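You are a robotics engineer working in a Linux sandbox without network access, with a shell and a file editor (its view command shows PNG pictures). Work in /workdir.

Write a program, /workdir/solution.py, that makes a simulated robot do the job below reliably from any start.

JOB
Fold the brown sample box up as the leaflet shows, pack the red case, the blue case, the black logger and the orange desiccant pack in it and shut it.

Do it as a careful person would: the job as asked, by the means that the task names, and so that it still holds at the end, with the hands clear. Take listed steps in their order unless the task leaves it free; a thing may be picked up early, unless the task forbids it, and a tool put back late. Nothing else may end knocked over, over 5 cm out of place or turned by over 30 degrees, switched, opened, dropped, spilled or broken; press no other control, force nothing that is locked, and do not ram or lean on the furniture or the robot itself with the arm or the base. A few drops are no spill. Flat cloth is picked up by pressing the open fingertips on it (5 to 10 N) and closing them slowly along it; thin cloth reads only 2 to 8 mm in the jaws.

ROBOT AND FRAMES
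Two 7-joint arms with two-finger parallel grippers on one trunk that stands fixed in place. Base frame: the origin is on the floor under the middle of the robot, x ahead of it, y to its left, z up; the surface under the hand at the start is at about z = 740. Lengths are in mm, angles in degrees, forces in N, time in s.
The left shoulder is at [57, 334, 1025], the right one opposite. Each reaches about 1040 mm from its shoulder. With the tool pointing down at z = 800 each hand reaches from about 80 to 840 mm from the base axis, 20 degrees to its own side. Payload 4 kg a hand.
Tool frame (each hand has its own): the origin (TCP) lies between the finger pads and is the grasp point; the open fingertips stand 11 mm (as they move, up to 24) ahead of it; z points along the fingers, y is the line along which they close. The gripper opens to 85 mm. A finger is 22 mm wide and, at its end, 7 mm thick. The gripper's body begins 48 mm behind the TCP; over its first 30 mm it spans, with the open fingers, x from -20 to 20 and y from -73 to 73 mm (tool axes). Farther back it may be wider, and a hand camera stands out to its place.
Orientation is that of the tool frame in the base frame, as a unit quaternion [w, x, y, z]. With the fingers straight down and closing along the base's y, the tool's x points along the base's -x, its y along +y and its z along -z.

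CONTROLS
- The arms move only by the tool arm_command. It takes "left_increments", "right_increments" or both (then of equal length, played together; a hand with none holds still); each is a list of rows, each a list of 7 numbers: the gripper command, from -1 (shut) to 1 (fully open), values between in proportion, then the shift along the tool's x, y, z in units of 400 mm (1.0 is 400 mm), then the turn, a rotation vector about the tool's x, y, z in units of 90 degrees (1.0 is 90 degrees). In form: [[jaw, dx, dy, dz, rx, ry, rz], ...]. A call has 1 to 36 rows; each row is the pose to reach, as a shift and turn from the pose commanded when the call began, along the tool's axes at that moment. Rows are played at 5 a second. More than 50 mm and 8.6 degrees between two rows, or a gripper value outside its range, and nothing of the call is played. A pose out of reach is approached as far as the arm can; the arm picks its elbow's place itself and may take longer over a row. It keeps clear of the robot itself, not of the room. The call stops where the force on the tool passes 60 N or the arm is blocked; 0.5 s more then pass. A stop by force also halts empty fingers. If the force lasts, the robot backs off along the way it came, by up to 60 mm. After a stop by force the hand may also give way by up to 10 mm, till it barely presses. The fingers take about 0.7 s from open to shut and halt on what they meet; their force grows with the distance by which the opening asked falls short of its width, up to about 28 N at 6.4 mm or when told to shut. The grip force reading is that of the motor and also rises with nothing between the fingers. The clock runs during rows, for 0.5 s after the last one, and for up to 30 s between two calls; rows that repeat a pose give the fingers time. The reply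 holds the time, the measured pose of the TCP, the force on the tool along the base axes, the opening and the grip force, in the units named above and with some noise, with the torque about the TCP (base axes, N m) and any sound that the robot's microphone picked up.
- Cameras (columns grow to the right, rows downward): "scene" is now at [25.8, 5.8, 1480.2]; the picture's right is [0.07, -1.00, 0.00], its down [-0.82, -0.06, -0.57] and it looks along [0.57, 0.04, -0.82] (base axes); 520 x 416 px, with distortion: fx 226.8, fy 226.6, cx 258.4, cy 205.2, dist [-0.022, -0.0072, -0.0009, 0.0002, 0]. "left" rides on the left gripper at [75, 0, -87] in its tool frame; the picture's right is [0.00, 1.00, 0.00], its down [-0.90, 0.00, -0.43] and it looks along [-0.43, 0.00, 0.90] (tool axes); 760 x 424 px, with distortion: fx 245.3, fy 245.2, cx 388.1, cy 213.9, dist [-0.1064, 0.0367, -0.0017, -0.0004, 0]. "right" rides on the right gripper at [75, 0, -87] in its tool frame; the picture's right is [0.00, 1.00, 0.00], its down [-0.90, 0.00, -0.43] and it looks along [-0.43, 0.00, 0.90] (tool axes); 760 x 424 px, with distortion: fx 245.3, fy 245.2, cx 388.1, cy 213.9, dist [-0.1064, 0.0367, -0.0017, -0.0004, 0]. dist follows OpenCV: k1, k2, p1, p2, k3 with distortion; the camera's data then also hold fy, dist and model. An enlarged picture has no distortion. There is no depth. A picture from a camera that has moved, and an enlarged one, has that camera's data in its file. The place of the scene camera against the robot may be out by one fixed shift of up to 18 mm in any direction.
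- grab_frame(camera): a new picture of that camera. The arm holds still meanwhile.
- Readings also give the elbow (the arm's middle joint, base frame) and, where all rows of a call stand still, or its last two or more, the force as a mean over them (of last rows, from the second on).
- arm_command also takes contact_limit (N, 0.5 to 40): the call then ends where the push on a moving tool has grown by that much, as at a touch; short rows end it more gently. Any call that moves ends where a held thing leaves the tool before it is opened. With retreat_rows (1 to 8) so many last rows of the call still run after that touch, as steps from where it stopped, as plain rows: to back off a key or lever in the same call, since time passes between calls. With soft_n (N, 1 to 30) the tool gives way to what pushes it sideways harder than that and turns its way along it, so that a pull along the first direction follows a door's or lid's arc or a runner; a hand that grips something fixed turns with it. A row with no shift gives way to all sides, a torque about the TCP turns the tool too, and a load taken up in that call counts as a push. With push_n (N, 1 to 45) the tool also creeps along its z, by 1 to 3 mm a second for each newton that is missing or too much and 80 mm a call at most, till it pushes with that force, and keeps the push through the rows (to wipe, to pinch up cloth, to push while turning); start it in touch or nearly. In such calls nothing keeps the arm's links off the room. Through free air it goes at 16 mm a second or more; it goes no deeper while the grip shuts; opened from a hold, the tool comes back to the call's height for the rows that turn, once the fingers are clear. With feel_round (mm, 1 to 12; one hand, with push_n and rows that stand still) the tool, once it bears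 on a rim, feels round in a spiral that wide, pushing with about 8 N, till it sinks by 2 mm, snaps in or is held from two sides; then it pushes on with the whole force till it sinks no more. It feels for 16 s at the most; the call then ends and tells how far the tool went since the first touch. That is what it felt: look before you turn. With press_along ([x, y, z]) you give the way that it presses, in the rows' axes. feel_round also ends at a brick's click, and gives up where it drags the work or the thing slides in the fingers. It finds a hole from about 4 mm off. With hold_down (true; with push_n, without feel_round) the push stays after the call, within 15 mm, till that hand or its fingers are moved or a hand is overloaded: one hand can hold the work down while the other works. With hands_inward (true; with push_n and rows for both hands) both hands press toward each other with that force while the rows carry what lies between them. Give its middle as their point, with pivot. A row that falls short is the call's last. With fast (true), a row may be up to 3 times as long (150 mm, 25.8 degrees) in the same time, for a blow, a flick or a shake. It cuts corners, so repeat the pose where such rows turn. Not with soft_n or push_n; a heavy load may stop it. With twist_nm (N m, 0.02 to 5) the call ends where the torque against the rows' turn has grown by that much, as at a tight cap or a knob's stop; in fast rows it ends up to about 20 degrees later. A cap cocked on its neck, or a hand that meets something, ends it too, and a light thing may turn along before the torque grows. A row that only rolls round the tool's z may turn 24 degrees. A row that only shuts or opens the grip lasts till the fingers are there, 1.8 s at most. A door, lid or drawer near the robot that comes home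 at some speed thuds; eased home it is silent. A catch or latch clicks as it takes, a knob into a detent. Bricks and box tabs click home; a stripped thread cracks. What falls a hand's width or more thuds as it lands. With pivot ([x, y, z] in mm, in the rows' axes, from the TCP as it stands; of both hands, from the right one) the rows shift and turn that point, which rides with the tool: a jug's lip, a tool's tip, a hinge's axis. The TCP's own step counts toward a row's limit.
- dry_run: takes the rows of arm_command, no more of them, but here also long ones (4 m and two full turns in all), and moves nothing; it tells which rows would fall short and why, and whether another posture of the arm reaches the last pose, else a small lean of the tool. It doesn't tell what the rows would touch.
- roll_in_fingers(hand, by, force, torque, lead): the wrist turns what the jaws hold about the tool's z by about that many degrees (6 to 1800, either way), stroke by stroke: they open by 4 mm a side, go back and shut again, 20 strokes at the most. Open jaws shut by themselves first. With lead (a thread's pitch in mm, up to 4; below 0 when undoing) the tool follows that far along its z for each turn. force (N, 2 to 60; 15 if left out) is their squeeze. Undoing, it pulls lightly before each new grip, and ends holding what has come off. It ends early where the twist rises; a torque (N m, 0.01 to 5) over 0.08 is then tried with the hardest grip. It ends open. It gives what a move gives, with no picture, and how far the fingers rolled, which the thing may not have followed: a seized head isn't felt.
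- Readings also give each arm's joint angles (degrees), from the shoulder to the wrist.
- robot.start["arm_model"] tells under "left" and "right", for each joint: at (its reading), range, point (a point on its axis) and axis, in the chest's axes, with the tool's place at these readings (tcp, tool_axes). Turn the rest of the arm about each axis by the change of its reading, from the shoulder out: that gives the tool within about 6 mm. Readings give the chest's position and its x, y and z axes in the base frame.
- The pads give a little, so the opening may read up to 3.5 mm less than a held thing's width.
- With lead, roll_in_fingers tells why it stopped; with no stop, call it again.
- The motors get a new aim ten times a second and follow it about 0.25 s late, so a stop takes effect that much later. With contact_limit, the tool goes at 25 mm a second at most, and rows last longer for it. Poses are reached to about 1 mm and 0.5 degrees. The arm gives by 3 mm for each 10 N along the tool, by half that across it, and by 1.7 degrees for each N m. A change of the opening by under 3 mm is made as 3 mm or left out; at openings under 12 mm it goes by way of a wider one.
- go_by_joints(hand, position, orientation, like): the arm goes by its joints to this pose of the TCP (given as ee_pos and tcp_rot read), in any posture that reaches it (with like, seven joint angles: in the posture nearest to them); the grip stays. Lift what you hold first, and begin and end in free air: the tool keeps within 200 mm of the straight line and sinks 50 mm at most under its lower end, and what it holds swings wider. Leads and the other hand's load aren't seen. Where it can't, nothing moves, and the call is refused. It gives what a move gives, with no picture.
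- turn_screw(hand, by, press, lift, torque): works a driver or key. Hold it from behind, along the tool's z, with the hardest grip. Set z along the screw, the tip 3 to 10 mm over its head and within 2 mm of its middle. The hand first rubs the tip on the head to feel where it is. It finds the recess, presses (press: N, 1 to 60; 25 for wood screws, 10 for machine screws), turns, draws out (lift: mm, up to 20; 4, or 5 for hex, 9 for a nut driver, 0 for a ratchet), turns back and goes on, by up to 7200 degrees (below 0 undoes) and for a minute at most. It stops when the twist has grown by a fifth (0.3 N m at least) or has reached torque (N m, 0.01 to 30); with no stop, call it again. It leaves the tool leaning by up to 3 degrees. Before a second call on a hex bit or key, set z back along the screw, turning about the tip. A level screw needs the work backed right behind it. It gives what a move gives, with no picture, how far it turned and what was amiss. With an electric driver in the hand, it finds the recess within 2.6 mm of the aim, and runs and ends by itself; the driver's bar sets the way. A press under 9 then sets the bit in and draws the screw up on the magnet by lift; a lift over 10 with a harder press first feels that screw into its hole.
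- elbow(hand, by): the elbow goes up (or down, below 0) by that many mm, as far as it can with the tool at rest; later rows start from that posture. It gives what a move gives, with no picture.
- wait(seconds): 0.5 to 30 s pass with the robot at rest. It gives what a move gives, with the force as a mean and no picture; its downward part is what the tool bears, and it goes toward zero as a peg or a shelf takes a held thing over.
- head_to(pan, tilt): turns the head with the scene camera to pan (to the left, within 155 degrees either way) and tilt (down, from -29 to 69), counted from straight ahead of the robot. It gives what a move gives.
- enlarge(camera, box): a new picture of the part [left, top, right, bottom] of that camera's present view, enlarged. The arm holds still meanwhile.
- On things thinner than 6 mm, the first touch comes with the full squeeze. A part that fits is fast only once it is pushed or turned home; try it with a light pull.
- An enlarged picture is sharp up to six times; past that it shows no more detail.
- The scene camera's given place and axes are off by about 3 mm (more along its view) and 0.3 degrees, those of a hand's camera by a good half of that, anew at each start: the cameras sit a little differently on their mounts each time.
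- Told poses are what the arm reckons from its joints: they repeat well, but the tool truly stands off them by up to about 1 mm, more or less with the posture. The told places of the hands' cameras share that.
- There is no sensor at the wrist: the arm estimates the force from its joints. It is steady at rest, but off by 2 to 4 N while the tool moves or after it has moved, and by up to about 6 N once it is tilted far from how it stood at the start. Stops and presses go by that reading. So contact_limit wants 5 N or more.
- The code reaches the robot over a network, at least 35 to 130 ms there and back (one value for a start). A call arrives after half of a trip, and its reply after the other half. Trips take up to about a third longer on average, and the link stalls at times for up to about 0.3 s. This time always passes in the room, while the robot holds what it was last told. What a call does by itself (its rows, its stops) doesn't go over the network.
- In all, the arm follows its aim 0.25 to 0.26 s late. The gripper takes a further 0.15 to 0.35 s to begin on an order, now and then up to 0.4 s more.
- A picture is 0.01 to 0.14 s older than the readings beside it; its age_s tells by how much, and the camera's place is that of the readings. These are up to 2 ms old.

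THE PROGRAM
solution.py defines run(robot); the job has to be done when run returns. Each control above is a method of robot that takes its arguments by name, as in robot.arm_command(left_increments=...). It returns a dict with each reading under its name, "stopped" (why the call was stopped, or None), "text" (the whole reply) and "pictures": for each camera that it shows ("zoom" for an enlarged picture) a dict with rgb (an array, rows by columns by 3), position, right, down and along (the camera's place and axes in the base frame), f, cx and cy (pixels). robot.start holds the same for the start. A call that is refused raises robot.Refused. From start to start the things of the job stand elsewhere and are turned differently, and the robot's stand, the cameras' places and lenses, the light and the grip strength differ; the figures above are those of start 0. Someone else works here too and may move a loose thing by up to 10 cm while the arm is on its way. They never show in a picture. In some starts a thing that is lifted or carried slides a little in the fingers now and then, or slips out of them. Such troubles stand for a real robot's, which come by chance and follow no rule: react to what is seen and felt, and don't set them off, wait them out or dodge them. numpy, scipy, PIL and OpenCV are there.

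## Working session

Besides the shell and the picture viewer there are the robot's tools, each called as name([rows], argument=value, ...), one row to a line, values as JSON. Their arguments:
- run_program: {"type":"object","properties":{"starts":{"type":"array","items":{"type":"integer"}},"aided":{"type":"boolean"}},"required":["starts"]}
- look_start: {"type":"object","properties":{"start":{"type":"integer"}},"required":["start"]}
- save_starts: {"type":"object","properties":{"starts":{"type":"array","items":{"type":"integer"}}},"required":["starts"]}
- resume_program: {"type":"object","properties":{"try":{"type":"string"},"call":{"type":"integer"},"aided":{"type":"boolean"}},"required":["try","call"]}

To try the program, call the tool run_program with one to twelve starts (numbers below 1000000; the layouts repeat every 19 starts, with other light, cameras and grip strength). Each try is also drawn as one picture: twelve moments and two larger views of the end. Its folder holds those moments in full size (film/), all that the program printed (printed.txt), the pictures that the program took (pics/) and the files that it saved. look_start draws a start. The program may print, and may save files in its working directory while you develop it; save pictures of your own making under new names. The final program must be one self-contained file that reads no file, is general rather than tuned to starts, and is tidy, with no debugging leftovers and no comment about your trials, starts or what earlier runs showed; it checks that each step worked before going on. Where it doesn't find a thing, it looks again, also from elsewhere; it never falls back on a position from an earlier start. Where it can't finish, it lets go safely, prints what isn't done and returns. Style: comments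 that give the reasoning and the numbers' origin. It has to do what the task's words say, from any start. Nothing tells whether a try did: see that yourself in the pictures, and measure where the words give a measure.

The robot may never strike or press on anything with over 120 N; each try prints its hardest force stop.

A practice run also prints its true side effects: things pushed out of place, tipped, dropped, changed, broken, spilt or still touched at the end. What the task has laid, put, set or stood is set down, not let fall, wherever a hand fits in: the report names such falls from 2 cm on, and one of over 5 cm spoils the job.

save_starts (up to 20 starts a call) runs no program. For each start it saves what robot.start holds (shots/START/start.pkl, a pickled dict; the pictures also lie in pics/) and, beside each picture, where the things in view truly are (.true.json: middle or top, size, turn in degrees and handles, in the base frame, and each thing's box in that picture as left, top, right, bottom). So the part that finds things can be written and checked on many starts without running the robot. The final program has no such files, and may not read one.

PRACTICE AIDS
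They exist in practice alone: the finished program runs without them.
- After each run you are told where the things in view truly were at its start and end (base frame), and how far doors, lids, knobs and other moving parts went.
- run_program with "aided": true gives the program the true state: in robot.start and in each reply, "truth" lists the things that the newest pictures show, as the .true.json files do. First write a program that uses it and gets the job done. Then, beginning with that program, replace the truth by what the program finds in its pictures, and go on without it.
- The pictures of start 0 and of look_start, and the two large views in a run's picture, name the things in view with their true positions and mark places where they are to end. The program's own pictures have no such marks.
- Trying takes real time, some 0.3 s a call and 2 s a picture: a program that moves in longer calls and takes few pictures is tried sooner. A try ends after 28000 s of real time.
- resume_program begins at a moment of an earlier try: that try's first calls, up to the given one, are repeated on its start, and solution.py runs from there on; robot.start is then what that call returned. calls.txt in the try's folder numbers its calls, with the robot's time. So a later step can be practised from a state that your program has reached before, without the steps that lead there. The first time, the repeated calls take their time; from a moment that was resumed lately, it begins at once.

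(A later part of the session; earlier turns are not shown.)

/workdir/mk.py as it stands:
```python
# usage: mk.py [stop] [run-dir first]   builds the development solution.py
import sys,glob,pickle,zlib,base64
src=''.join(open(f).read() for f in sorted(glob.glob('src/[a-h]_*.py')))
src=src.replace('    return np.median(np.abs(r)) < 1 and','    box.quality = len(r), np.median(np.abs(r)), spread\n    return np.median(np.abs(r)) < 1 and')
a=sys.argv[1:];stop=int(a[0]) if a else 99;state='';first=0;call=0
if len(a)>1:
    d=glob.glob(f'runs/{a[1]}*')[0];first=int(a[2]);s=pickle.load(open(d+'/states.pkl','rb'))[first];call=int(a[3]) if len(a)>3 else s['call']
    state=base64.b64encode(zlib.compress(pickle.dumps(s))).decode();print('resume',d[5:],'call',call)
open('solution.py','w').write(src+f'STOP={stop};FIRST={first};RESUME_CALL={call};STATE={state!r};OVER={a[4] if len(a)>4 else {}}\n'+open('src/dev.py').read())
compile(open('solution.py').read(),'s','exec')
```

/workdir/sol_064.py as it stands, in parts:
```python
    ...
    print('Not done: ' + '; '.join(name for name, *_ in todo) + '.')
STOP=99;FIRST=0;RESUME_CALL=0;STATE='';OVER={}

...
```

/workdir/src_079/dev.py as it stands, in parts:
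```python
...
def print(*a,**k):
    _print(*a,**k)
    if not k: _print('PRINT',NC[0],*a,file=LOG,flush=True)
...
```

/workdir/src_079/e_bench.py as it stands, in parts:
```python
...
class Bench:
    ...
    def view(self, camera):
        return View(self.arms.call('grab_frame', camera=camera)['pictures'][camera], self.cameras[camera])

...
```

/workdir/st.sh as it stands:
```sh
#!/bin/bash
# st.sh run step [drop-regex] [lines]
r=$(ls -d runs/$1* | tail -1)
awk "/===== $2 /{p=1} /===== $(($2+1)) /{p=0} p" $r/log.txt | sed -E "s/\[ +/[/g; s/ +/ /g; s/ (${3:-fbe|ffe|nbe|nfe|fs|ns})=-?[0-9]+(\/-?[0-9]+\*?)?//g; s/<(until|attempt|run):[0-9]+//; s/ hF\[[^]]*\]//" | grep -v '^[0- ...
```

run_program(starts=[1911,954], aided=true)

```text
start 1911: the program ran to its end; ended at 145 s after 81 calls; force stops 0; side effects: box is still touched; picture: runs/080_start1911/film.png
truly, at the start (base frame, mm): brown sample box middle [402.0, -173.0, 741.0], turned 157.0 degrees; red case middle [420.0, 86.0, 755.0], turned -64.0 degrees; brown sample box inside top [401.0, -174.0, 743.0], turned 157.0 degrees; blue case middle [486.0, 114.0, 755.0], turned -71.0 degrees; black logger middle [552.0, 142.0, 754.0], turned -65.0 degrees; orange desiccant pack middle [618.0, 171.0, 755.0], turned -69.0 degrees; brown sample box left front ear middle [551.0, -120.0, 741.0], turned to -0.0 degrees (shut 90.0, open 0.0); brown sample box left side middle [508.0, -219.0, 741.0], turned to 0.0 degrees (shut 90.0, open 0.0); brown sample box front wall middle [444.0, -76.0, 741.0], turned to -0.0 degrees (shut 90.0, open 0.0); brown sample box wall top middle [455.0, -50.0, 741.0], turned to -0.0 degrees (shut 90.0, open 0.0); brown sample box inner wall middle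 [466.0, -26.0, 741.0], turned to -0.0 degrees (shut 90.0, open 0.0); leaflet middle [754.0, -249.0, 873.0], turned -92.0 degrees; brown sample box left back ear middle [466.0, -315.0, 741.0], turned to 0.0 degrees (shut 90.0, open 0.0); manifold y valve middle [582.0, 379.0, 785.0], turned 90.0 degrees; brown sample box back wall middle [360.0, -270.0, 741.0], turned to -0.0 degrees (shut 90.0, open 0.0); brown sample box right front ear middle [339.0, -28.0, 741.0], turned to -0.0 degrees (shut 90.0, open 0.0)
truly, at the end (base frame, mm): brown sample box middle [420.0, -191.0, 741.0], turned 179.0 degrees; red case middle [420.0, 86.0, 755.0], turned -64.0 degrees; brown sample box inside top [420.0, -193.0, 743.0], turned 179.0 degrees; black logger middle [552.0, 142.0, 754.0], turned -65.0 degrees; orange desiccant pack middle [618.0, 171.0, 755.0], turned -69.0 degrees; brown sample box right front ear middle [314.0, -88.0, 766.0], turned to -35.6 degrees (shut 90.0, open 0.0); brown sample box back wall middle [419.0, -297.0, 741.0], turned to 0.1 degrees (shut 90.0, open 0.0); brown sample box right side middle [330.0, -190.0, 766.0], turned to 92.7 degrees (shut 90.0, open 0.0); brown sample box left side middle [536.0, -192.0, 742.0], turned to 0.1 degrees (shut 90.0, open 0.0); brown sample box front wall middle [421.0, -85.0, 742.0], turned to 0.0 degrees (shut 90.0, open 0.0); brown sample box right back ear middle [313.0, -290.0, 766.0], turned to -35.6 degrees (shut 90.0, open 0.0); brown sample box left back ear middle [534.0, -297.0, 742.0], turned to 0.1 degrees (shut 90.0, open 0.0); brown sample box wall top middle [421.0, -58.0, 742.0], turned to -0.1 degrees (shut 90.0, open 0.0); brown sample box left front ear middle [537.0, -85.0, 742.0],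 turned to 0.0 degrees (shut 90.0, open 0.0); brown sample box inner wall middle [422.0, -31.0, 742.0], turned to 0.1 degrees (shut 90.0, open 0.0); brown sample box lid middle [418.0, -397.0, 742.0], turned to -0.1 degrees (shut 90.0, open 0.0)
truly, parts that move: brown sample box left front ear turns from 90 (shut) to 0 (open) degrees: -0 at the start, -0 to -0 on the way, 0 at the end; brown sample box left side turns from 90 (shut) to 0 (open) degrees: 0 at the start, 0 to 0.1 on the way, 0.1 at the end; brown sample box front wall turns from 90 (shut) to 0 (open) degrees: -0 at the start, -0 to -0 on the way, 0 at the end; brown sample box wall top turns from 90 (shut) to 0 (open) degrees: -0 at the start, -0.1 to -0 on the way, -0.1 at the end; brown sample box inner wall turns from 90 (shut) to 0 (open) degrees: -0 at the start, -0 to 0.1 on the way, 0.1 at the end; brown sample box left back ear turns from 90 (shut) to 0 (open) degrees: 0 at the start, 0 to 0.1 on the way, 0.1 at the end; brown sample box back wall turns from 90 (shut) to 0 (open) degrees: -0 at the start, -0 to 0.1 on the way, 0.1 at the end; brown sample box right front ear turns from 90 (shut) to 0 (open) degrees: -0 at the start, -66.6 to -0 on the way, -35.6 at the end
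finished 81

start 954: the program ran to its end; ended at 144 s after 86 calls; force stops 0; side effects: box is still touched; picture: runs/080_start954/film.png
truly, at the start (base frame, mm): brown sample box middle [470.0, -161.0, 741.0], turned -156.0 degrees; red case middle [733.0, 135.0, 755.0], turned 82.0 degrees; brown sample box inside top [470.0, -162.0, 743.0], turned -156.0 degrees; blue case middle [662.0, 148.0, 755.0], turned 75.0 degrees; black logger middle [592.0, 162.0, 754.0], turned 81.0 degrees; orange desiccant pack middle [521.0, 175.0, 755.0], turned 77.0 degrees; brown sample box left side middle [575.0, -114.0, 741.0], turned to 0.0 degrees (shut 90.0, open 0.0); brown sample box back wall middle [513.0, -257.0, 741.0], turned to -0.0 degrees (shut 90.0, open 0.0); brown sample box left back ear middle [618.0, -210.0, 741.0], turned to 0.0 degrees (shut 90.0, open 0.0); brown sample box front wall middle [427.0, -64.0, 741.0], turned to -0.0 degrees (shut 90.0, open 0.0); brown sample box left front ear middle [532.0, -15.0, 741.0], turned to -0.0 degrees (shut 90.0, open 0.0); brown sample box wall top middle [416.0, -39.0, 741.0], turned to -0.0 degrees (shut 90.0, open 0.0); brown sample box right side middle [364.0, -207.0, 741.0], turned to 0.0 degrees (shut 90.0, open 0.0); brown sample box inner wall middle [405.0, -14.0, 741.0], turned to 0.0 degrees (shut 90.0, open 0.0); brown sample box right back ear middle [407.0, -304.0, 741.0], turned to 0.0 degrees (shut 90.0, open 0.0); brown sample box right front ear middle [321.0, -109.0, 741.0], turned to -0.0 degrees (shut 90.0, open 0.0)
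truly, at the end (base frame, mm): brown sample box middle [442.0, -159.0, 741.0], turned 179.0 degrees; red case middle [733.0, 135.0, 755.0], turned 82.0 degrees; brown sample box inside top [442.0, -160.0, 743.0], turned 179.0 degrees; brown sample box right front ear middle [337.0, -54.0, 766.0], turned to -30.1 degrees (shut 90.0, open 0.0); brown sample box right side middle [351.0, -158.0, 766.0], turned to 91.1 degrees (shut 90.0, open 0.0); brown sample box back wall middle [440.0, -264.0, 741.0], turned to 0.1 degrees (shut 90.0, open 0.0); brown sample box left side middle [557.0, -160.0, 742.0], turned to 0.2 degrees (shut 90.0, open 0.0); brown sample box front wall middle [443.0, -53.0, 742.0], turned to 0.1 degrees (shut 90.0, open 0.0); brown sample box right back ear middle [336.0, -259.0, 766.0], turned to -30.1 degrees (shut 90.0, open 0.0); brown sample box left back ear middle [556.0, -265.0, 742.0], turned to 0.2 degrees (shut 90.0, open 0.0); brown sample box wall top middle [443.0, -26.0, 742.0], turned to -0.1 degrees (shut 90.0, open 0.0); brown sample box left front ear middle [559.0, -53.0, 742.0], turned to 0.0 degrees (shut 90.0, open 0.0); brown sample box inner wall middle [444.0, 1.0, 742.0], turned to 0.1 degrees (shut 90.0, open 0.0); brown sample box lid middle [439.0, -365.0, 742.0], turned to -0.1 degrees (shut 90.0, open 0.0); brown sample box right lid wing middle [333.0, -367.0, 742.0], turned to 0.1 degrees (shut 90.0, open 0.0); brown sample box left lid wing middle [544.0, -369.0, 742.0], turned to 0.0 degrees (shut 90.0, open 0.0)
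truly, parts that move: brown sample box left side turns from 90 (shut) to 0 (open) degrees: 0 at the start, 0 to 0.2 on the way, 0.2 at the end; brown sample box back wall turns from 90 (shut) to 0 (open) degrees: -0 at the start, -0 to 0.1 on the way, 0.1 at the end; brown sample box left back ear turns from 90 (shut) to 0 (open) degrees: 0 at the start, 0 to 0.2 on the way, 0.2 at the end; brown sample box front wall turns from 90 (shut) to 0 (open) degrees: -0 at the start, -0 to 0.2 on the way, 0.1 at the end; brown sample box left front ear turns from 90 (shut) to 0 (open) degrees: -0 at the start, -0 to -0 on the way, 0 at the end; brown sample box wall top turns from 90 (shut) to 0 (open) degrees: -0 at the start, -0.1 to -0 on the way, -0.1 at the end; brown sample box right side turns from 90 (shut) to 0 (open) degrees: 0 at the start, 0 to 154.6 on the way, 91.1 at the end; brown sample box inner wall turns from 90 (shut) to 0 (open) degrees: 0 at the start, 0 to 0.1 on the way, 0.1 at the end
finished 86
```

```bash
cd /workdir && grep -v -E "s (arm_command|grab_frame|enlarge|wait|head_to|go_by_joints)$" runs/079_start1911/calls.txt runs/079_start1907/calls.txt | head; sed -n '40,85p' runs/079_start1911/calls.txt | awk '{printf "%s:%s:%s ",$1,$2,substr($4,1,4)}'; echo; ./st.sh 080_start1911 2 xxx 60 200; echo; sed -n '345,420p' runs/079_start1907/calls.txt | awk '{printf "%s:%s:%s ",$1,$2,substr($4,1,4)}'
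```

```text
40:79.8:arm_ 41:81.0:arm_ 42:82.0:arm_ 43:83.2:arm_ 44:84.7:arm_ 45:85.7:arm_ 46:86.9:arm_ 47:88.3:arm_ 48:88.4:enla 49:88.5:grab 50:88.7:grab 51:91.5:arm_ 52:91.6:enla 53:91.7:grab 54:92.8:arm_ 55:94.3:arm_ 56:94.4:enla 57:94.5:grab 58:95.5:arm_ 59:96.3:arm_ 60:99.1:arm_ 61:100.0:arm_ 62:100.8:arm_ 63:102.2:arm_ 64:104.0:arm_ 65:105.5:arm_ 66:106.9:arm_ 67:108.0:arm_ 68:109.6:arm_ 69:111.4:arm_ 70:113.6:arm_ 71:116.4:arm_ 72:116.5:enla 73:116.7:grab 74:116.8:grab 75:119.5:arm_ 76:119.7:enla 77:119.8:grab 78:120.9:arm_ 79:122.5:arm_ 80:123.3:arm_ 81:123.5:enla 82:123.6:grab 83:124.7:arm_ 84:125.5:arm_ 85:128.9:arm_ 

345:644.3:grab 346:644.4:grab 347:646.4:arm_ 348:647.6:arm_ 349:649.3:arm_ 350:651.1:arm_ 351:652.5:arm_ 352:655.1:arm_ 353:657.3:arm_ 354:660.3:arm_ 355:661.7:arm_ 356:663.7:arm_ 357:664.5:arm_ 358:664.6:enla 359:664.7:grab 360:664.9:grab 361:667.7:arm_ 362:668.5:arm_ 363:671.7:arm_ 364:672.5:arm_ 365:676.5:arm_ 366:677.3:arm_ 367:678.7:arm_ 368:679.7:arm_ 369:679.8:enla 370:679.9:grab 371:680.1:grab 372:682.1:arm_ 373:683.1:arm_ 374:684.1:arm_ 375:686.9:arm_ 376:687.7:arm_ 377:688.5:arm_ 378:689.9:arm_ 379:691.7:arm_ 380:693.1:arm_ 381:697.7:arm_ 382:703.3:wait 383:705.3:arm_ 384:705.4:enla 385:705.5:grab 386:705.6:grab 387:707.8:arm_ 388:712.2:arm_ 389:715.4:arm_ 390:724.0:wait 391:727.0:arm_ 392:727.1:enla 393:727.2:grab 394:727.4:grab 395:729.3:arm_ 396:731.5:arm_ 397:736.1:arm_ 398:737.9:arm_ 399:740.9:arm_ 400:741.7:arm_ 401:743.9:arm_ 402:744.7:arm_ 403:744.8:enla 404:744.9:grab 405:745.2:grab 406:750.3:arm_ 407:750.4:enla 408:752.1:arm_ 409:752.2:enla 410:753.9:arm_ 411:754.0:enla 412:755.7:arm_ 413:755.8:enla 414:758.3:arm_ 415:762.0:arm_ 416:762.1:grab 417:764.0:arm_ 418:766.9:arm_ 419:768.7:arm_ 420:769.9:arm_ 
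```

```bash
cd /workdir && cat > solution.py <<'E'
def run(robot):
    print(robot.start.get('text','')[:1500])
    r=robot.enlarge(camera='scene',box=[150,60,400,260])
    r=robot.grab_frame(camera='left')
    r=robot.grab_frame(camera='right')
E
sed -n '318,346p' runs/079_start1907/calls.txt | awk '{printf "%s:%s:%s ",$1,$2,substr($4,1,4)}'
```

```text
318:576.5:arm_ 319:578.3:arm_ 320:579.7:arm_ 321:580.6:arm_ 322:585.3:arm_ 323:590.9:wait 324:593.8:arm_ 325:593.9:enla 326:594.0:grab 327:594.2:grab 328:596.3:arm_ 329:600.9:arm_ 330:604.3:arm_ 331:612.9:wait 332:616.9:arm_ 333:617.0:enla 334:617.1:grab 335:617.2:grab 336:618.9:arm_ 337:619.9:arm_ 338:620.9:arm_ 339:622.9:arm_ 340:628.3:arm_ 341:631.7:arm_ 342:640.3:wait 343:644.1:arm_ 344:644.2:enla 345:644.3:grab 346:644.4:grab 
```

resume_program(try="079_start1911", call=67)

```text
start 1911: the program ran to its end; ended at 108 s after 3 calls; force stops 1, the hardest at 60 N; side effects: box is still touched; picture: runs/081_start1911/film.png
truly, at the start (base frame, mm): brown sample box middle [402.0, -173.0, 741.0], turned 157.0 degrees; red case middle [420.0, 86.0, 755.0], turned -64.0 degrees; brown sample box inside top [401.0, -174.0, 743.0], turned 157.0 degrees; blue case middle [486.0, 114.0, 755.0], turned -71.0 degrees; black logger middle [552.0, 142.0, 754.0], turned -65.0 degrees; orange desiccant pack middle [618.0, 171.0, 755.0], turned -69.0 degrees; brown sample box left front ear middle [551.0, -120.0, 741.0], turned to -0.0 degrees (shut 90.0, open 0.0); brown sample box left side middle [508.0, -219.0, 741.0], turned to 0.0 degrees (shut 90.0, open 0.0); brown sample box front wall middle [444.0, -76.0, 741.0], turned to -0.0 degrees (shut 90.0, open 0.0); brown sample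 box wall top middle [455.0, -50.0, 741.0], turned to -0.0 degrees (shut 90.0, open 0.0); brown sample box inner wall middle [466.0, -26.0, 741.0], turned to -0.0 degrees (shut 90.0, open 0.0); leaflet middle [754.0, -249.0, 873.0], turned -92.0 degrees; brown sample box left back ear middle [466.0, -315.0, 741.0], turned to 0.0 degrees (shut 90.0, open 0.0); manifold y valve middle [582.0, 379.0, 785.0], turned 90.0 degrees; brown sample box back wall middle [360.0, -270.0, 741.0], turned to -0.0 degrees (shut 90.0, open 0.0); brown sample box right front ear middle [339.0, -28.0, 741.0], turned to -0.0 degrees (shut 90.0, open 0.0)
truly, at the end (base frame, mm): brown sample box middle [423.0, -191.0, 741.0], turned 179.0 degrees; red case middle [420.0, 86.0, 755.0], turned -64.0 degrees; brown sample box inside top [423.0, -192.0, 743.0], turned 179.0 degrees; black logger middle [552.0, 142.0, 754.0], turned -65.0 degrees; brown sample box right side middle [307.0, -188.0, 741.0], turned to 0.0 degrees (shut 90.0, open 0.0); brown sample box back wall middle [421.0, -296.0, 742.0], turned to 0.0 degrees (shut 90.0, open 0.0); brown sample box right back ear middle [305.0, -293.0, 742.0], turned to 0.2 degrees (shut 90.0, open 0.0); brown sample box right front ear middle [309.0, -81.0, 742.0], turned to 0.0 degrees (shut 90.0, open 0.0); brown sample box left side middle [538.0, -193.0, 742.0], turned to 0.1 degrees (shut 90.0, open 0.0); brown sample box front wall middle [425.0, -85.0, 742.0], turned to 0.2 degrees (shut 90.0, open 0.0); brown sample box left back ear middle [536.0, -298.0, 742.0], turned to 0.1 degrees (shut 90.0, open 0.0); brown sample box wall top middle [425.0, -57.0, 742.0], turned to -0.1 degrees (shut 90.0, open 0.0); brown sample box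 left front ear middle [540.0, -85.0, 742.0], turned to 0.0 degrees (shut 90.0, open 0.0); brown sample box inner wall middle [426.0, -30.0, 742.0], turned to 0.0 degrees (shut 90.0, open 0.0); brown sample box lid middle [419.0, -397.0, 742.0], turned to -0.0 degrees (shut 90.0, open 0.0); brown sample box right lid wing middle [313.0, -398.0, 742.0], turned to 0.0 degrees (shut 90.0, open 0.0)
truly, parts that move: brown sample box left front ear turns from 90 (shut) to 0 (open) degrees: -0 at the start, -0 to -0 on the way, 0 at the end; brown sample box left side turns from 90 (shut) to 0 (open) degrees: 0 at the start, 0 to 0.1 on the way, 0.1 at the end; brown sample box front wall turns from 90 (shut) to 0 (open) degrees: -0 at the start, -0 to 0.2 on the way, 0.2 at the end; brown sample box wall top turns from 90 (shut) to 0 (open) degrees: -0 at the start, -0.1 to -0 on the way, -0.1 at the end; brown sample box inner wall turns from 90 (shut) to 0 (open) degrees: -0 at the start, -0 to 0.1 on the way, 0 at the end; brown sample box left back ear turns from 90 (shut) to 0 (open) degrees: 0 at the start, 0 to 0.1 on the way, 0.1 at the end; brown sample box back wall turns from 90 (shut) to 0 (open) degrees: -0 at the start, -0 to 0.1 on the way, 0 at the end; brown sample box right front ear turns from 90 (shut) to 0 (open) degrees: -0 at the start, -0 to -0 on the way, 0 at the end
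clock: 108.0
left_ee_pos: [290.0, -188.0, 770.1]
left_tcp_rot: [0.167, 0.689, 0.705, -0.016]
left_wrist_force: [0.8, -0.5, -0.2]
left_torque: [0.27, -0.02, 0.15]
left_opening: 26.0
left_grip_force: 0.1
left_joint angles: [80.0, 45.2, 16.2, 102.3, -17.5, 16.1, -145.5]
left_elbow: [118.1, 36.0, 1320.0]
right_ee_pos: [419.9, -209.1, 768.9]
right_tcp_rot: [0.129, -0.694, 0.699, 0.115]
right_wrist_force: [2.1, -1.0, 1.4]
right_torque: [0.06, 0.31, 0.19]
right_opening: 0.0
right_grip_force: 33.9
right_joint angles: [-4.5, 38.1, -9.3, 124.2, -42.5, 21.0, -53.0]
right_elbow: [317.0, -356.0, 1357.0]
left joints allow a turn about the tool's z of: [360.0, -60.0]
chest position: [0.2, 0.1, 1025.0]
chest axes: [[1.0, 0.0, 0.0001], [0.0, 1.0, 0.0], [-0.0001, 0.0, 1.0]]
head pan, tilt: [-7.9, 60.0]
stops so far: 1, the hardest at 60 N
stopped in row 3 (right hand): the force on the tool passed its limit at 60 N (the readings are from after the stop); the commanded pose is now the measured one
```

resume_program(try="079_start1911", call=68)

```text
start 1911: the program ran to its end; ended at 110 s after 3 calls; force stops 1, the hardest at 60 N; side effects: box is still touched; picture: runs/082_start1911/film.png
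truly, at the start (base frame, mm): brown sample box middle [402.0, -173.0, 741.0], turned 157.0 degrees; red case middle [420.0, 86.0, 755.0], turned -64.0 degrees; brown sample box inside top [401.0, -174.0, 743.0], turned 157.0 degrees; blue case middle [486.0, 114.0, 755.0], turned -71.0 degrees; black logger middle [552.0, 142.0, 754.0], turned -65.0 degrees; orange desiccant pack middle [618.0, 171.0, 755.0], turned -69.0 degrees; brown sample box left front ear middle [551.0, -120.0, 741.0], turned to -0.0 degrees (shut 90.0, open 0.0); brown sample box left side middle [508.0, -219.0, 741.0], turned to 0.0 degrees (shut 90.0, open 0.0); brown sample box front wall middle [444.0, -76.0, 741.0], turned to -0.0 degrees (shut 90.0, open 0.0); brown sample box wall top middle [455.0, -50.0, 741.0], turned to -0.0 degrees (shut 90.0, open 0.0); brown sample box inner wall middle [466.0, -26.0, 741.0], turned to -0.0 degrees (shut 90.0, open 0.0); leaflet middle [754.0, -249.0, 873.0], turned -92.0 degrees; brown sample box left back ear middle [466.0, -315.0, 741.0], turned to 0.0 degrees (shut 90.0, open 0.0); manifold y valve middle [582.0, 379.0, 785.0], turned 90.0 degrees; brown sample box back wall middle [360.0, -270.0, 741.0], turned to -0.0 degrees (shut 90.0, open 0.0); brown sample box right front ear middle [339.0, -28.0, 741.0], turned to -0.0 degrees (shut 90.0, open 0.0)
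truly, at the end (base frame, mm): brown sample box middle [423.0, -191.0, 741.0], turned 179.0 degrees; red case middle [420.0, 86.0, 755.0], turned -64.0 degrees; brown sample box inside top [423.0, -192.0, 743.0], turned 179.0 degrees; black logger middle [552.0, 142.0, 754.0], turned -65.0 degrees; brown sample box back wall middle [421.0, -296.0, 742.0], turned to 0.0 degrees (shut 90.0, open 0.0); brown sample box right side middle [307.0, -188.0, 741.0], turned to 0.0 degrees (shut 90.0, open 0.0); brown sample box left side middle [538.0, -193.0, 742.0], turned to 0.1 degrees (shut 90.0, open 0.0); brown sample box front wall middle [425.0, -85.0, 742.0], turned to 0.2 degrees (shut 90.0, open 0.0); brown sample box right back ear middle [305.0, -293.0, 742.0], turned to 0.2 degrees (shut 90.0, open 0.0); brown sample box left back ear middle [536.0, -298.0, 742.0], turned to 0.1 degrees (shut 90.0, open 0.0); brown sample box wall top middle [425.0, -57.0, 742.0], turned to -0.1 degrees (shut 90.0, open 0.0); brown sample box right front ear middle [309.0, -81.0, 742.0], turned to 0.0 degrees (shut 90.0, open 0.0); brown sample box left front ear middle [540.0, -85.0, 742.0], turned to 0.0 degrees (shut 90.0, open 0.0); brown sample box inner wall middle [426.0, -30.0, 742.0], turned to 0.0 degrees (shut 90.0, open 0.0); brown sample box lid middle [419.0, -397.0, 742.0], turned to -0.0 degrees (shut 90.0, open 0.0); brown sample box right lid wing middle [313.0, -398.0, 742.0], turned to 0.0 degrees (shut 90.0, open 0.0)
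truly, parts that move: brown sample box left front ear turns from 90 (shut) to 0 (open) degrees: -0 at the start, -0 to -0 on the way, 0 at the end; brown sample box left side turns from 90 (shut) to 0 (open) degrees: 0 at the start, 0 to 0.1 on the way, 0.1 at the end; brown sample box front wall turns from 90 (shut) to 0 (open) degrees: -0 at the start, -0 to 0.2 on the way, 0.2 at the end; brown sample box wall top turns from 90 (shut) to 0 (open) degrees: -0 at the start, -0.1 to -0 on the way, -0.1 at the end; brown sample box inner wall turns from 90 (shut) to 0 (open) degrees: -0 at the start, -0 to -0 on the way, 0 at the end; brown sample box left back ear turns from 90 (shut) to 0 (open) degrees: 0 at the start, 0 to 0.1 on the way, 0.1 at the end; brown sample box back wall turns from 90 (shut) to 0 (open) degrees: -0 at the start, -0 to -0 on the way, 0 at the end; brown sample box right front ear turns from 90 (shut) to 0 (open) degrees: -0 at the start, -0 to -0 on the way, 0 at the end
clock: 109.6
left_ee_pos: [289.8, -188.0, 970.8]
left_tcp_rot: [0.167, 0.689, 0.705, -0.017]
left_wrist_force: [0.5, 1.1, 0.2]
left_torque: [-0.05, 0.09, -0.1]
left_opening: 26.0
left_grip_force: 0.1
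left_joint angles: [87.9, 27.7, 27.9, 90.6, -10.7, 46.0, -150.0]
left_elbow: [73.1, 132.0, 1396.0]
right_ee_pos: [419.9, -209.1, 769.0]
right_tcp_rot: [0.129, -0.694, 0.699, 0.115]
right_wrist_force: [2.4, -1.3, 0.0]
right_torque: [0.06, 0.3, 0.19]
right_opening: 0.0
right_grip_force: 33.9
right_joint angles: [-4.4, 38.1, -9.2, 124.2, -42.5, 21.1, -53.0]
right_elbow: [317.0, -355.0, 1357.0]
left joints allow a turn about the tool's z of: [360.0, -40.0]
chest position: [0.2, 0.1, 1025.0]
chest axes: [[1.0, 0.0, 0.0], [0.0, 1.0, 0.0], [0.0, 0.0, 1.0]]
head pan, tilt: [-7.9, 60.0]
stops so far: 1, the hardest at 60 N
```

resume_program(try="079_start1907", call=347)

```text
start 1907: the program ran to its end; ended at 647 s after 3 calls; force stops 0; side effects: box lid is still touched; picture: runs/083_start1907/film.png
truly, at the start (base frame, mm): brown sample box middle [495.0, -130.0, 741.0], turned 167.0 degrees; red case middle [574.0, 129.0, 755.0], turned -86.0 degrees; brown sample box inside top [495.0, -131.0, 743.0], turned 167.0 degrees; blue case middle [646.0, 131.0, 755.0], turned -93.0 degrees; black logger middle [718.0, 132.0, 754.0], turned -87.0 degrees; orange desiccant pack middle [790.0, 134.0, 755.0], turned -91.0 degrees; brown sample box back wall middle [471.0, -233.0, 741.0], turned to -0.0 degrees (shut 90.0, open 0.0); brown sample box left back ear middle [584.0, -258.0, 741.0], turned to 0.0 degrees (shut 90.0, open 0.0); brown sample box lid middle [449.0, -331.0, 741.0], turned to 0.0 degrees (shut 90.0, open 0.0); brown sample box left side middle [608.0, -155.0, 741.0], turned to 0.0 degrees (shut 90.0, open 0.0); brown sample box right back ear middle [359.0, -206.0, 741.0], turned to 0.0 degrees (shut 90.0, open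 0.0); brown sample box left lid wing middle [551.0, -357.0, 741.0], turned to 0.0 degrees (shut 90.0, open 0.0); brown sample box right side middle [382.0, -104.0, 741.0], turned to 0.0 degrees (shut 90.0, open 0.0); leaflet middle [764.0, -198.0, 873.0], turned -90.0 degrees; brown sample box right lid wing middle [345.0, -310.0, 741.0], turned to 0.0 degrees (shut 90.0, open 0.0); manifold y valve middle [632.0, 429.0, 785.0], turned 90.0 degrees
truly, at the end (base frame, mm): brown sample box middle [457.0, -133.0, 785.0], turned -180.0 degrees; red case middle [574.0, 129.0, 755.0], turned -86.0 degrees; brown sample box inside top [457.0, -135.0, 786.0], turned -180.0 degrees; brown sample box lid middle [459.0, -327.0, 741.0], turned to 1.0 degrees (shut 90.0, open 0.0); brown sample box left lid wing middle [544.0, -330.0, 760.0], turned to 96.6 degrees (shut 90.0, open 0.0); brown sample box lid flap middle [459.0, -416.0, 757.0], turned to 52.3 degrees (shut 90.0, open 0.0); brown sample box back wall middle [458.0, -227.0, 742.0], turned to 30.8 degrees (shut 90.0, open 0.0); brown sample box right lid wing middle [353.0, -331.0, 742.0], turned to 0.3 degrees (shut 90.0, open 0.0); brown sample box right back ear middle [393.0, -215.0, 763.0], turned to 84.2 degrees (shut 90.0, open 0.0); brown sample box left back ear middle [523.0, -214.0, 763.0], turned to 85.5 degrees (shut 90.0, open 0.0); brown sample box left side middle [549.0, -145.0, 806.0], turned to 89.6 degrees (shut 90.0, open 0.0); brown sample box right side middle [366.0, -147.0, 806.0], turned to 89.5 degrees (shut 90.0, open 0.0); leaflet middle [764.0, -198.0, 873.0], turned -90.0 degrees; brown sample box wall top middle [457.0, -92.0, 867.0], turned to 93.0 degrees (shut 90.0, open 0.0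); brown sample box inner wall middle [457.0, -82.0, 845.0], turned to 86.2 degrees (shut 90.0, open 0.0); brown sample box front wall middle [457.0, -76.0, 849.0], turned to 89.4 degrees (shut 90.0, open 0.0)
truly, parts that move: brown sample box back wall turns from 90 (shut) to 0 (open) degrees: -0 at the start, -2.1 to 77.4 on the way, 30.8 at the end; brown sample box left back ear turns from 90 (shut) to 0 (open) degrees: 0 at the start, -25 to 145.3 on the way, 85.5 at the end; brown sample box lid turns from 90 (shut) to 0 (open) degrees: 0 at the start, -0.2 to 16.4 on the way, 1 at the end; brown sample box left side turns from 90 (shut) to 0 (open) degrees: 0 at the start, 0 to 145.1 on the way, 89.6 at the end; brown sample box right back ear turns from 90 (shut) to 0 (open) degrees: 0 at the start, -58.1 to 141.6 on the way, 84.2 at the end; brown sample box left lid wing turns from 90 (shut) to 0 (open) degrees: 0 at the start, 0 to 161.1 on the way, 96.6 at the end; brown sample box right side turns from 90 (shut) to 0 (open) degrees: 0 at the start, 0 to 154.5 on the way, 89.5 at the end; brown sample box right lid wing turns from 90 (shut) to 0 (open) degrees: 0 at the start, 0 to 0.3 on the way, 0.3 at the end
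clock: 646.4
left_ee_pos: [459.1, -324.3, 768.6]
left_tcp_rot: [0.148, 0.693, 0.695, -0.127]
left_wrist_force: [7.4, -7.5, 20.1]
left_torque: [-0.62, -0.12, -0.11]
left_opening: 0.0
left_grip_force: 28.4
left_joint angles: [52.3, 65.9, -4.3, 51.3, -11.3, 44.2, -136.7]
left_elbow: [299.1, 30.0, 1197.0]
right_ee_pos: [586.1, -369.6, 820.1]
right_tcp_rot: [-0.062, 0.696, -0.691, -0.186]
right_wrist_force: [-1.2, -0.4, -0.3]
right_torque: [0.13, -0.11, -0.17]
right_opening: 0.0
right_grip_force: 30.6
right_joint angles: [-6.4, 53.2, 15.7, 71.0, -29.3, 75.9, -59.8]
right_elbow: [395.3, -373.0, 1275.2]
left joints allow a turn about the tool's z of: [340.0, -50.0]
chest position: [-0.1, 0.1, 1024.8]
chest axes: [[1.0, 0.0, 0.0002], [0.0, 1.0, -0.0001], [-0.0002, 0.0001, 1.0]]
head pan, tilt: [-7.9, 60.0]
```

resume_program(try="079_start1907", call=349)

```text
start 1907: the program ran to its end; ended at 650 s after 3 calls; force stops 0; side effects: box lid is still touched; picture: runs/084_start1907/film.png
truly, at the start (base frame, mm): brown sample box middle [495.0, -130.0, 741.0], turned 167.0 degrees; red case middle [574.0, 129.0, 755.0], turned -86.0 degrees; brown sample box inside top [495.0, -131.0, 743.0], turned 167.0 degrees; blue case middle [646.0, 131.0, 755.0], turned -93.0 degrees; black logger middle [718.0, 132.0, 754.0], turned -87.0 degrees; orange desiccant pack middle [790.0, 134.0, 755.0], turned -91.0 degrees; brown sample box back wall middle [471.0, -233.0, 741.0], turned to -0.0 degrees (shut 90.0, open 0.0); brown sample box left back ear middle [584.0, -258.0, 741.0], turned to 0.0 degrees (shut 90.0, open 0.0); brown sample box lid middle [449.0, -331.0, 741.0], turned to 0.0 degrees (shut 90.0, open 0.0); brown sample box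 left side middle [608.0, -155.0, 741.0], turned to 0.0 degrees (shut 90.0, open 0.0); brown sample box right back ear middle [359.0, -206.0, 741.0], turned to 0.0 degrees (shut 90.0, open 0.0); brown sample box left lid wing middle [551.0, -357.0, 741.0], turned to 0.0 degrees (shut 90.0, open 0.0); brown sample box right side middle [382.0, -104.0, 741.0], turned to 0.0 degrees (shut 90.0, open 0.0); leaflet middle [764.0, -198.0, 873.0], turned -90.0 degrees; brown sample box right lid wing middle [345.0, -310.0, 741.0], turned to 0.0 degrees (shut 90.0, open 0.0); manifold y valve middle [632.0, 429.0, 785.0], turned 90.0 degrees
truly, at the end (base frame, mm): brown sample box middle [457.0, -133.0, 785.0], turned -180.0 degrees; red case middle [574.0, 129.0, 755.0], turned -86.0 degrees; brown sample box inside top [457.0, -135.0, 786.0], turned -180.0 degrees; brown sample box lid middle [459.0, -327.0, 741.0], turned to 1.0 degrees (shut 90.0, open 0.0); brown sample box left lid wing middle [544.0, -330.0, 760.0], turned to 96.6 degrees (shut 90.0, open 0.0); brown sample box lid flap middle [459.0, -416.0, 757.0], turned to 52.3 degrees (shut 90.0, open 0.0); brown sample box back wall middle [458.0, -227.0, 742.0], turned to 30.8 degrees (shut 90.0, open 0.0); brown sample box right lid wing middle [353.0, -331.0, 742.0], turned to 0.3 degrees (shut 90.0, open 0.0); brown sample box right back ear middle [393.0, -215.0, 763.0], turned to 84.2 degrees (shut 90.0, open 0.0); brown sample box left back ear middle [523.0, -214.0, 764.0], turned to 85.5 degrees (shut 90.0, open 0.0); brown sample box right side middle [366.0, -147.0, 806.0], turned to 89.5 degrees (shut 90.0, open 0.0); brown sample box left side middle [549.0, -145.0, 806.0], turned to 89.6 degrees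 (shut 90.0, open 0.0); leaflet middle [764.0, -198.0, 873.0], turned -90.0 degrees; brown sample box wall top middle [457.0, -92.0, 867.0], turned to 93.0 degrees (shut 90.0, open 0.0); brown sample box inner wall middle [457.0, -82.0, 845.0], turned to 86.2 degrees (shut 90.0, open 0.0); brown sample box front wall middle [457.0, -76.0, 849.0], turned to 89.4 degrees (shut 90.0, open 0.0)
truly, parts that move: brown sample box back wall turns from 90 (shut) to 0 (open) degrees: -0 at the start, -0 to 30.8 on the way, 30.8 at the end; brown sample box left back ear turns from 90 (shut) to 0 (open) degrees: 0 at the start, 0 to 85.5 on the way, 85.5 at the end; brown sample box lid turns from 90 (shut) to 0 (open) degrees: 0 at the start, 0 to 1 on the way, 1 at the end; brown sample box left side turns from 90 (shut) to 0 (open) degrees: 0 at the start, 0 to 89.6 on the way, 89.6 at the end; brown sample box right back ear turns from 90 (shut) to 0 (open) degrees: 0 at the start, 0 to 84.2 on the way, 84.2 at the end; brown sample box left lid wing turns from 90 (shut) to 0 (open) degrees: 0 at the start, 0 to 96.6 on the way, 96.6 at the end; brown sample box right side turns from 90 (shut) to 0 (open) degrees: 0 at the start, 0 to 89.5 on the way, 89.5 at the end; brown sample box right lid wing turns from 90 (shut) to 0 (open) degrees: 0 at the start, 0 to 0.3 on the way, 0.3 at the end
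clock: 649.3
left_ee_pos: [457.4, -323.0, 769.3]
left_tcp_rot: [0.149, 0.692, 0.695, -0.124]
left_wrist_force: [1.9, 0.5, 0.0]
left_torque: [-0.19, 0.19, -0.06]
left_opening: 0.0
left_grip_force: 30.6
left_joint angles: [52.7, 65.4, -3.7, 52.2, -11.5, 43.8, -136.9]
left_elbow: [296.1, 29.0, 1200.0]
right_ee_pos: [586.2, -369.6, 820.0]
right_tcp_rot: [-0.062, 0.696, -0.691, -0.186]
right_wrist_force: [-1.4, -0.2, -0.1]
right_torque: [0.18, -0.26, -0.2]
right_opening: 0.0
right_grip_force: 30.6
right_joint angles: [-6.4, 53.2, 15.7, 71.0, -29.3, 75.9, -59.8]
right_elbow: [395.3, -373.0, 1275.2]
left joints allow a turn about the tool's z of: [340.0, -50.0]
chest position: [0.1, 0.1, 1024.8]
chest axes: [[1.0, 0.0, 0.0], [0.0, 1.0, 0.0], [0.0, 0.0, 1.0]]
head pan, tilt: [-7.9, 60.0]
stops so far: 1
stopped in row 3 (left hand): the arm was blocked; the commanded pose is now the measured one
```

```bash
cd /workdir && cat >> src/dev.py <<'E'
if OVER.get('blind'):
    OVER={}
    def blind(f): return lambda view,*a: None if view.told[2,3]<1020 else f(view,*a)
    find_thing,find_fallen=blind(find_thing),blind(find_fallen)
E
python3 mk.py 99; sed -i "s/;OVER={}$/;OVER={'blind':1}/" solution.py; grep -n "^STOP=" solution.py
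```

```text
1686:STOP=99;FIRST=0;RESUME_CALL=0;STATE='';OVER={'blind':1}
```

run_program(starts=[1905,1907,1915], aided=true)

```text
start 1905: the program ran to its end; ended at 1152 s after 670 calls; force stops 0; side effects: none; picture: runs/085_start1905/film.png
truly, at the start (base frame, mm): brown sample box middle [533.0, -80.0, 741.0], turned 157.0 degrees; red case middle [508.0, 195.0, 755.0], turned -79.0 degrees; brown sample box inside top [532.0, -81.0, 743.0], turned 157.0 degrees; blue case middle [579.0, 205.0, 755.0], turned -86.0 degrees; black logger middle [650.0, 215.0, 754.0], turned -80.0 degrees; orange desiccant pack middle [721.0, 226.0, 755.0], turned -84.0 degrees; brown sample box back wall middle [491.0, -177.0, 741.0], turned to -0.0 degrees (shut 90.0, open 0.0); brown sample box left back ear middle [598.0, -222.0, 741.0], turned to 0.0 degrees (shut 90.0, open 0.0); brown sample box left side middle [639.0, -125.0, 741.0], turned to 0.0 degrees (shut 90.0, open 0.0); brown sample box right back ear middle [385.0, -131.0, 741.0], turned to 0.0 degrees (shut 90.0, open 0.0); brown sample box right side middle [426.0, -34.0, 741.0], turned to 0.0 degrees (shut 90.0, open 0.0); brown sample box lid middle [452.0, -270.0, 741.0], turned to -0.0 degrees (shut 90.0, open 0.0); brown sample box front wall middle [574.0, 17.0, 741.0], turned to -0.0 degrees (shut 90.0, open 0.0); brown sample box left lid wing middle [547.0, -314.0, 741.0], turned to 0.0 degrees (shut 90.0, open 0.0); brown sample box wall top middle [585.0, 43.0, 741.0], turned to -0.0 degrees (shut 90.0, open 0.0); brown sample box left front ear middle [681.0, -26.0, 741.0], turned to -0.0 degrees (shut 90.0, open 0.0)
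truly, at the end (base frame, mm): brown sample box middle [483.0, -76.0, 741.0], turned -179.0 degrees; brown sample box wall top middle [481.0, 2.0, 789.0], turned to 92.2 degrees (shut 90.0, open 0.0); brown sample box back wall middle [485.0, -159.0, 766.0], turned to 87.5 degrees (shut 90.0, open 0.0); brown sample box front wall middle [481.0, 6.0, 766.0], turned to 89.4 degrees (shut 90.0, open 0.0); goods board middle [614.0, 210.0, 743.0], turned -82.0 degrees; brown sample box inner wall middle [481.0, -2.0, 766.0], turned to 87.0 degrees (shut 90.0, open 0.0); brown sample box lid flap middle [481.0, -6.0, 766.0], turned to 85.8 degrees (shut 90.0, open 0.0); brown sample box right front ear middle [418.0, 1.0, 766.0], turned to 89.6 degrees (shut 90.0, open 0.0); brown sample box lid middle [483.0, -83.0, 788.0], turned to 93.9 degrees (shut 90.0, open 0.0); brown sample box left lid wing middle [569.0, -78.0, 769.0], turned to 92.4 degrees (shut 90.0, open 0.0); brown sample box right lid wing middle [398.0, -83.0, 769.0], turned to 95.4 degrees (shut 90.0, open 0.0); brown sample box left side middle [574.0, -74.0, 766.0], turned to 89.5 degrees (shut 90.0, open 0.0); brown sample box right side middle [391.0, -79.0, 766.0], turned to 89.5 degrees (shut 90.0, open 0.0); manifold y valve middle [682.0, 479.0, 785.0], turned 90.0 degrees; leaflet middle [845.0, -112.0, 873.0], turned -80.0 degrees
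truly, parts that move: brown sample box back wall turns from 90 (shut) to 0 (open) degrees: -0 at the start, -2.4 to 90.5 on the way, 87.5 at the end; brown sample box left back ear turns from 90 (shut) to 0 (open) degrees: 0 at the start, -20.9 to 147.4 on the way, 89.4 at the end; brown sample box left side turns from 90 (shut) to 0 (open) degrees: 0 at the start, 0 to 143.7 on the way, 89.5 at the end; brown sample box right back ear turns from 90 (shut) to 0 (open) degrees: 0 at the start, -68 to 142.5 on the way, 89.4 at the end; brown sample box right side turns from 90 (shut) to 0 (open) degrees: 0 at the start, 0 to 157.6 on the way, 89.5 at the end; brown sample box lid turns from 90 (shut) to 0 (open) degrees: -0 at the start, -0.2 to 93.9 on the way, 93.9 at the end; brown sample box front wall turns from 90 (shut) to 0 (open) degrees: -0 at the start, -0.2 to 90.6 on the way, 89.4 at the end; brown sample box left lid wing turns from 90 (shut) to 0 (open) degrees: 0 at the start, 0 to 156.3 on the way, 92.4 at the end
finished 670

start 1907: the program ran to its end; ended at 1284 s after 714 calls; force stops 0; side effects: none; picture: runs/085_start1907/film.png
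truly, at the start (base frame, mm): brown sample box middle [495.0, -130.0, 741.0], turned 167.0 degrees; red case middle [574.0, 129.0, 755.0], turned -86.0 degrees; brown sample box inside top [495.0, -131.0, 743.0], turned 167.0 degrees; blue case middle [646.0, 131.0, 755.0], turned -93.0 degrees; black logger middle [718.0, 132.0, 754.0], turned -87.0 degrees; orange desiccant pack middle [790.0, 134.0, 755.0], turned -91.0 degrees; brown sample box back wall middle [471.0, -233.0, 741.0], turned to -0.0 degrees (shut 90.0, open 0.0); brown sample box left back ear middle [584.0, -258.0, 741.0], turned to 0.0 degrees (shut 90.0, open 0.0); brown sample box lid middle [449.0, -331.0, 741.0], turned to 0.0 degrees (shut 90.0, open 0.0); brown sample box left side middle [608.0, -155.0, 741.0], turned to 0.0 degrees (shut 90.0, open 0.0); brown sample box right back ear middle [359.0, -206.0, 741.0], turned to 0.0 degrees (shut 90.0, open 0.0); brown sample box left lid wing middle [551.0, -357.0, 741.0], turned to 0.0 degrees (shut 90.0, open 0.0); brown sample box right side middle [382.0, -104.0, 741.0], turned to 0.0 degrees (shut 90.0, open 0.0); leaflet middle [764.0, -198.0, 873.0], turned -90.0 degrees; brown sample box right lid wing middle [345.0, -310.0, 741.0], turned to 0.0 degrees (shut 90.0, open 0.0); manifold y valve middle [632.0, 429.0, 785.0], turned 90.0 degrees
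truly, at the end (base frame, mm): brown sample box middle [456.0, -120.0, 741.0], turned -180.0 degrees; brown sample box wall top middle [455.0, -42.0, 789.0], turned to 91.6 degrees (shut 90.0, open 0.0); brown sample box back wall middle [456.0, -203.0, 766.0], turned to 87.4 degrees (shut 90.0, open 0.0); brown sample box front wall middle [455.0, -38.0, 766.0], turned to 89.4 degrees (shut 90.0, open 0.0); brown sample box inner wall middle [455.0, -46.0, 766.0], turned to 87.6 degrees (shut 90.0, open 0.0); brown sample box lid flap middle [455.0, -50.0, 769.0], turned to 86.8 degrees (shut 90.0, open 0.0); brown sample box right back ear middle [391.0, -199.0, 766.0], turned to 89.4 degrees (shut 90.0, open 0.0); brown sample box right front ear middle [393.0, -42.0, 766.0], turned to 89.6 degrees (shut 90.0, open 0.0); brown sample box lid middle [456.0, -127.0, 789.0], turned to 92.8 degrees (shut 90.0, open 0.0); brown sample box left lid wing middle [541.0, -124.0, 771.0], turned to 93.5 degrees (shut 90.0, open 0.0); brown sample box right lid wing middle [370.0, -124.0, 771.0], turned to 94.1 degrees (shut 90.0, open 0.0); goods board middle [682.0, 131.0, 743.0], turned -89.0 degrees; brown sample box left side middle [547.0, -120.0, 766.0], turned to 89.4 degrees (shut 90.0, open 0.0); brown sample box right side middle [364.0, -120.0, 766.0], turned to 89.5 degrees (shut 90.0, open 0.0); leaflet middle [764.0, -198.0, 873.0], turned -90.0 degrees; manifold y valve middle [632.0, 429.0, 785.0], turned 90.0 degrees
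truly, parts that move: brown sample box back wall turns from 90 (shut) to 0 (open) degrees: -0 at the start, -2.1 to 90.5 on the way, 87.4 at the end; brown sample box left back ear turns from 90 (shut) to 0 (open) degrees: 0 at the start, -25.5 to 143.6 on the way, 89.4 at the end; brown sample box lid turns from 90 (shut) to 0 (open) degrees: 0 at the start, -0.2 to 92.8 on the way, 92.8 at the end; brown sample box left side turns from 90 (shut) to 0 (open) degrees: 0 at the start, 0 to 145.3 on the way, 89.4 at the end; brown sample box right back ear turns from 90 (shut) to 0 (open) degrees: 0 at the start, -53 to 143.2 on the way, 89.4 at the end; brown sample box left lid wing turns from 90 (shut) to 0 (open) degrees: 0 at the start, 0 to 158.3 on the way, 93.5 at the end; brown sample box right side turns from 90 (shut) to 0 (open) degrees: 0 at the start, 0 to 153 on the way, 89.5 at the end; brown sample box right lid wing turns from 90 (shut) to 0 (open) degrees: 0 at the start, 0 to 159.2 on the way, 94.1 at the end
packing the orange pack: the jaws missed the orange pack
finished 714

start 1915: the program ran to its end; ended at 1164 s after 618 calls; force stops 0; side effects: none; picture: runs/085_start1915/film.png
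truly, at the start (base frame, mm): brown sample box middle [358.0, -205.0, 741.0], turned 172.0 degrees; red case middle [588.0, 73.0, 755.0], turned 97.0 degrees; brown sample box inside top [358.0, -206.0, 743.0], turned 172.0 degrees; blue case middle [516.0, 68.0, 755.0], turned 90.0 degrees; black logger middle [445.0, 63.0, 754.0], turned 96.0 degrees; orange desiccant pack middle [373.0, 59.0, 755.0], turned 92.0 degrees; leaflet middle [656.0, -283.0, 873.0], turned -104.0 degrees; brown sample box left side middle [473.0, -221.0, 741.0], turned to 0.0 degrees (shut 90.0, open 0.0); brown sample box left back ear middle [458.0, -325.0, 741.0], turned to 0.0 degrees (shut 90.0, open 0.0); goods board middle [480.0, 66.0, 743.0], turned 94.0 degrees; brown sample box back wall middle [343.0, -309.0, 741.0], turned to -0.0 degrees (shut 90.0, open 0.0); manifold y valve middle [532.0, 329.0, 785.0], turned 90.0 degrees; brown sample box left front ear middle [487.0, -114.0, 741.0], turned to -0.0 degrees (shut 90.0, open 0.0); brown sample box left lid wing middle [434.0, -427.0, 741.0], turned to 0.0 degrees (shut 90.0, open 0.0); manifold y valve middle [632.0, 329.0, 785.0], turned 90.0 degrees; brown sample box front wall middle [373.0, -100.0, 741.0], turned to -0.0 degrees (shut 90.0, open 0.0)
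truly, at the end (base frame, mm): brown sample box middle [335.0, -177.0, 741.0], turned 180.0 degrees; brown sample box wall top middle [335.0, -98.0, 789.0], turned to 92.4 degrees (shut 90.0, open 0.0); brown sample box back wall middle [335.0, -259.0, 766.0], turned to 87.4 degrees (shut 90.0, open 0.0); brown sample box front wall middle [335.0, -95.0, 766.0], turned to 89.4 degrees (shut 90.0, open 0.0); brown sample box inner wall middle [335.0, -102.0, 766.0], turned to 86.8 degrees (shut 90.0, open 0.0); goods board middle [481.0, 66.0, 743.0], turned 94.0 degrees; brown sample box lid flap middle [335.0, -106.0, 768.0], turned to 86.4 degrees (shut 90.0, open 0.0); brown sample box right back ear middle [270.0, -255.0, 766.0], turned to 89.4 degrees (shut 90.0, open 0.0); brown sample box right front ear middle [273.0, -98.0, 766.0], turned to 89.6 degrees (shut 90.0, open 0.0); brown sample box lid middle [335.0, -184.0, 789.0], turned to 93.3 degrees (shut 90.0, open 0.0); brown sample box left lid wing middle [420.0, -181.0, 770.0], turned to 95.1 degrees (shut 90.0, open 0.0); brown sample box right lid wing middle [250.0, -181.0, 770.0], turned to 95.1 degrees (shut 90.0, open 0.0); brown sample box left side middle [427.0, -177.0, 766.0], turned to 89.5 degrees (shut 90.0, open 0.0); brown sample box right side middle [243.0, -176.0, 766.0], turned to 89.5 degrees (shut 90.0, open 0.0); manifold y valve middle [532.0, 329.0, 785.0], turned 90.0 degrees; leaflet middle [656.0, -283.0, 873.0], turned -104.0 degrees
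truly, parts that move: brown sample box left side turns from 90 (shut) to 0 (open) degrees: 0 at the start, 0 to 146.6 on the way, 89.5 at the end; brown sample box left back ear turns from 90 (shut) to 0 (open) degrees: 0 at the start, -27.9 to 148.3 on the way, 89.4 at the end; brown sample box back wall turns from 90 (shut) to 0 (open) degrees: -0 at the start, -1.3 to 90.5 on the way, 87.4 at the end; brown sample box left front ear turns from 90 (shut) to 0 (open) degrees: -0 at the start, -27.9 to 146.5 on the way, 89.6 at the end; brown sample box left lid wing turns from 90 (shut) to 0 (open) degrees: 0 at the start, 0 to 161 on the way, 95.1 at the end; brown sample box front wall turns from 90 (shut) to 0 (open) degrees: -0 at the start, -0.2 to 90.6 on the way, 89.4 at the end; brown sample box lid flap turns from 90 (shut) to 0 (open) degrees: 0 at the start, -2.9 to 101.6 on the way, 86.4 at the end; brown sample box lid turns from 90 (shut) to 0 (open) degrees: 0 at the start, -0.4 to 93.3 on the way, 93.3 at the end
finished 618
```

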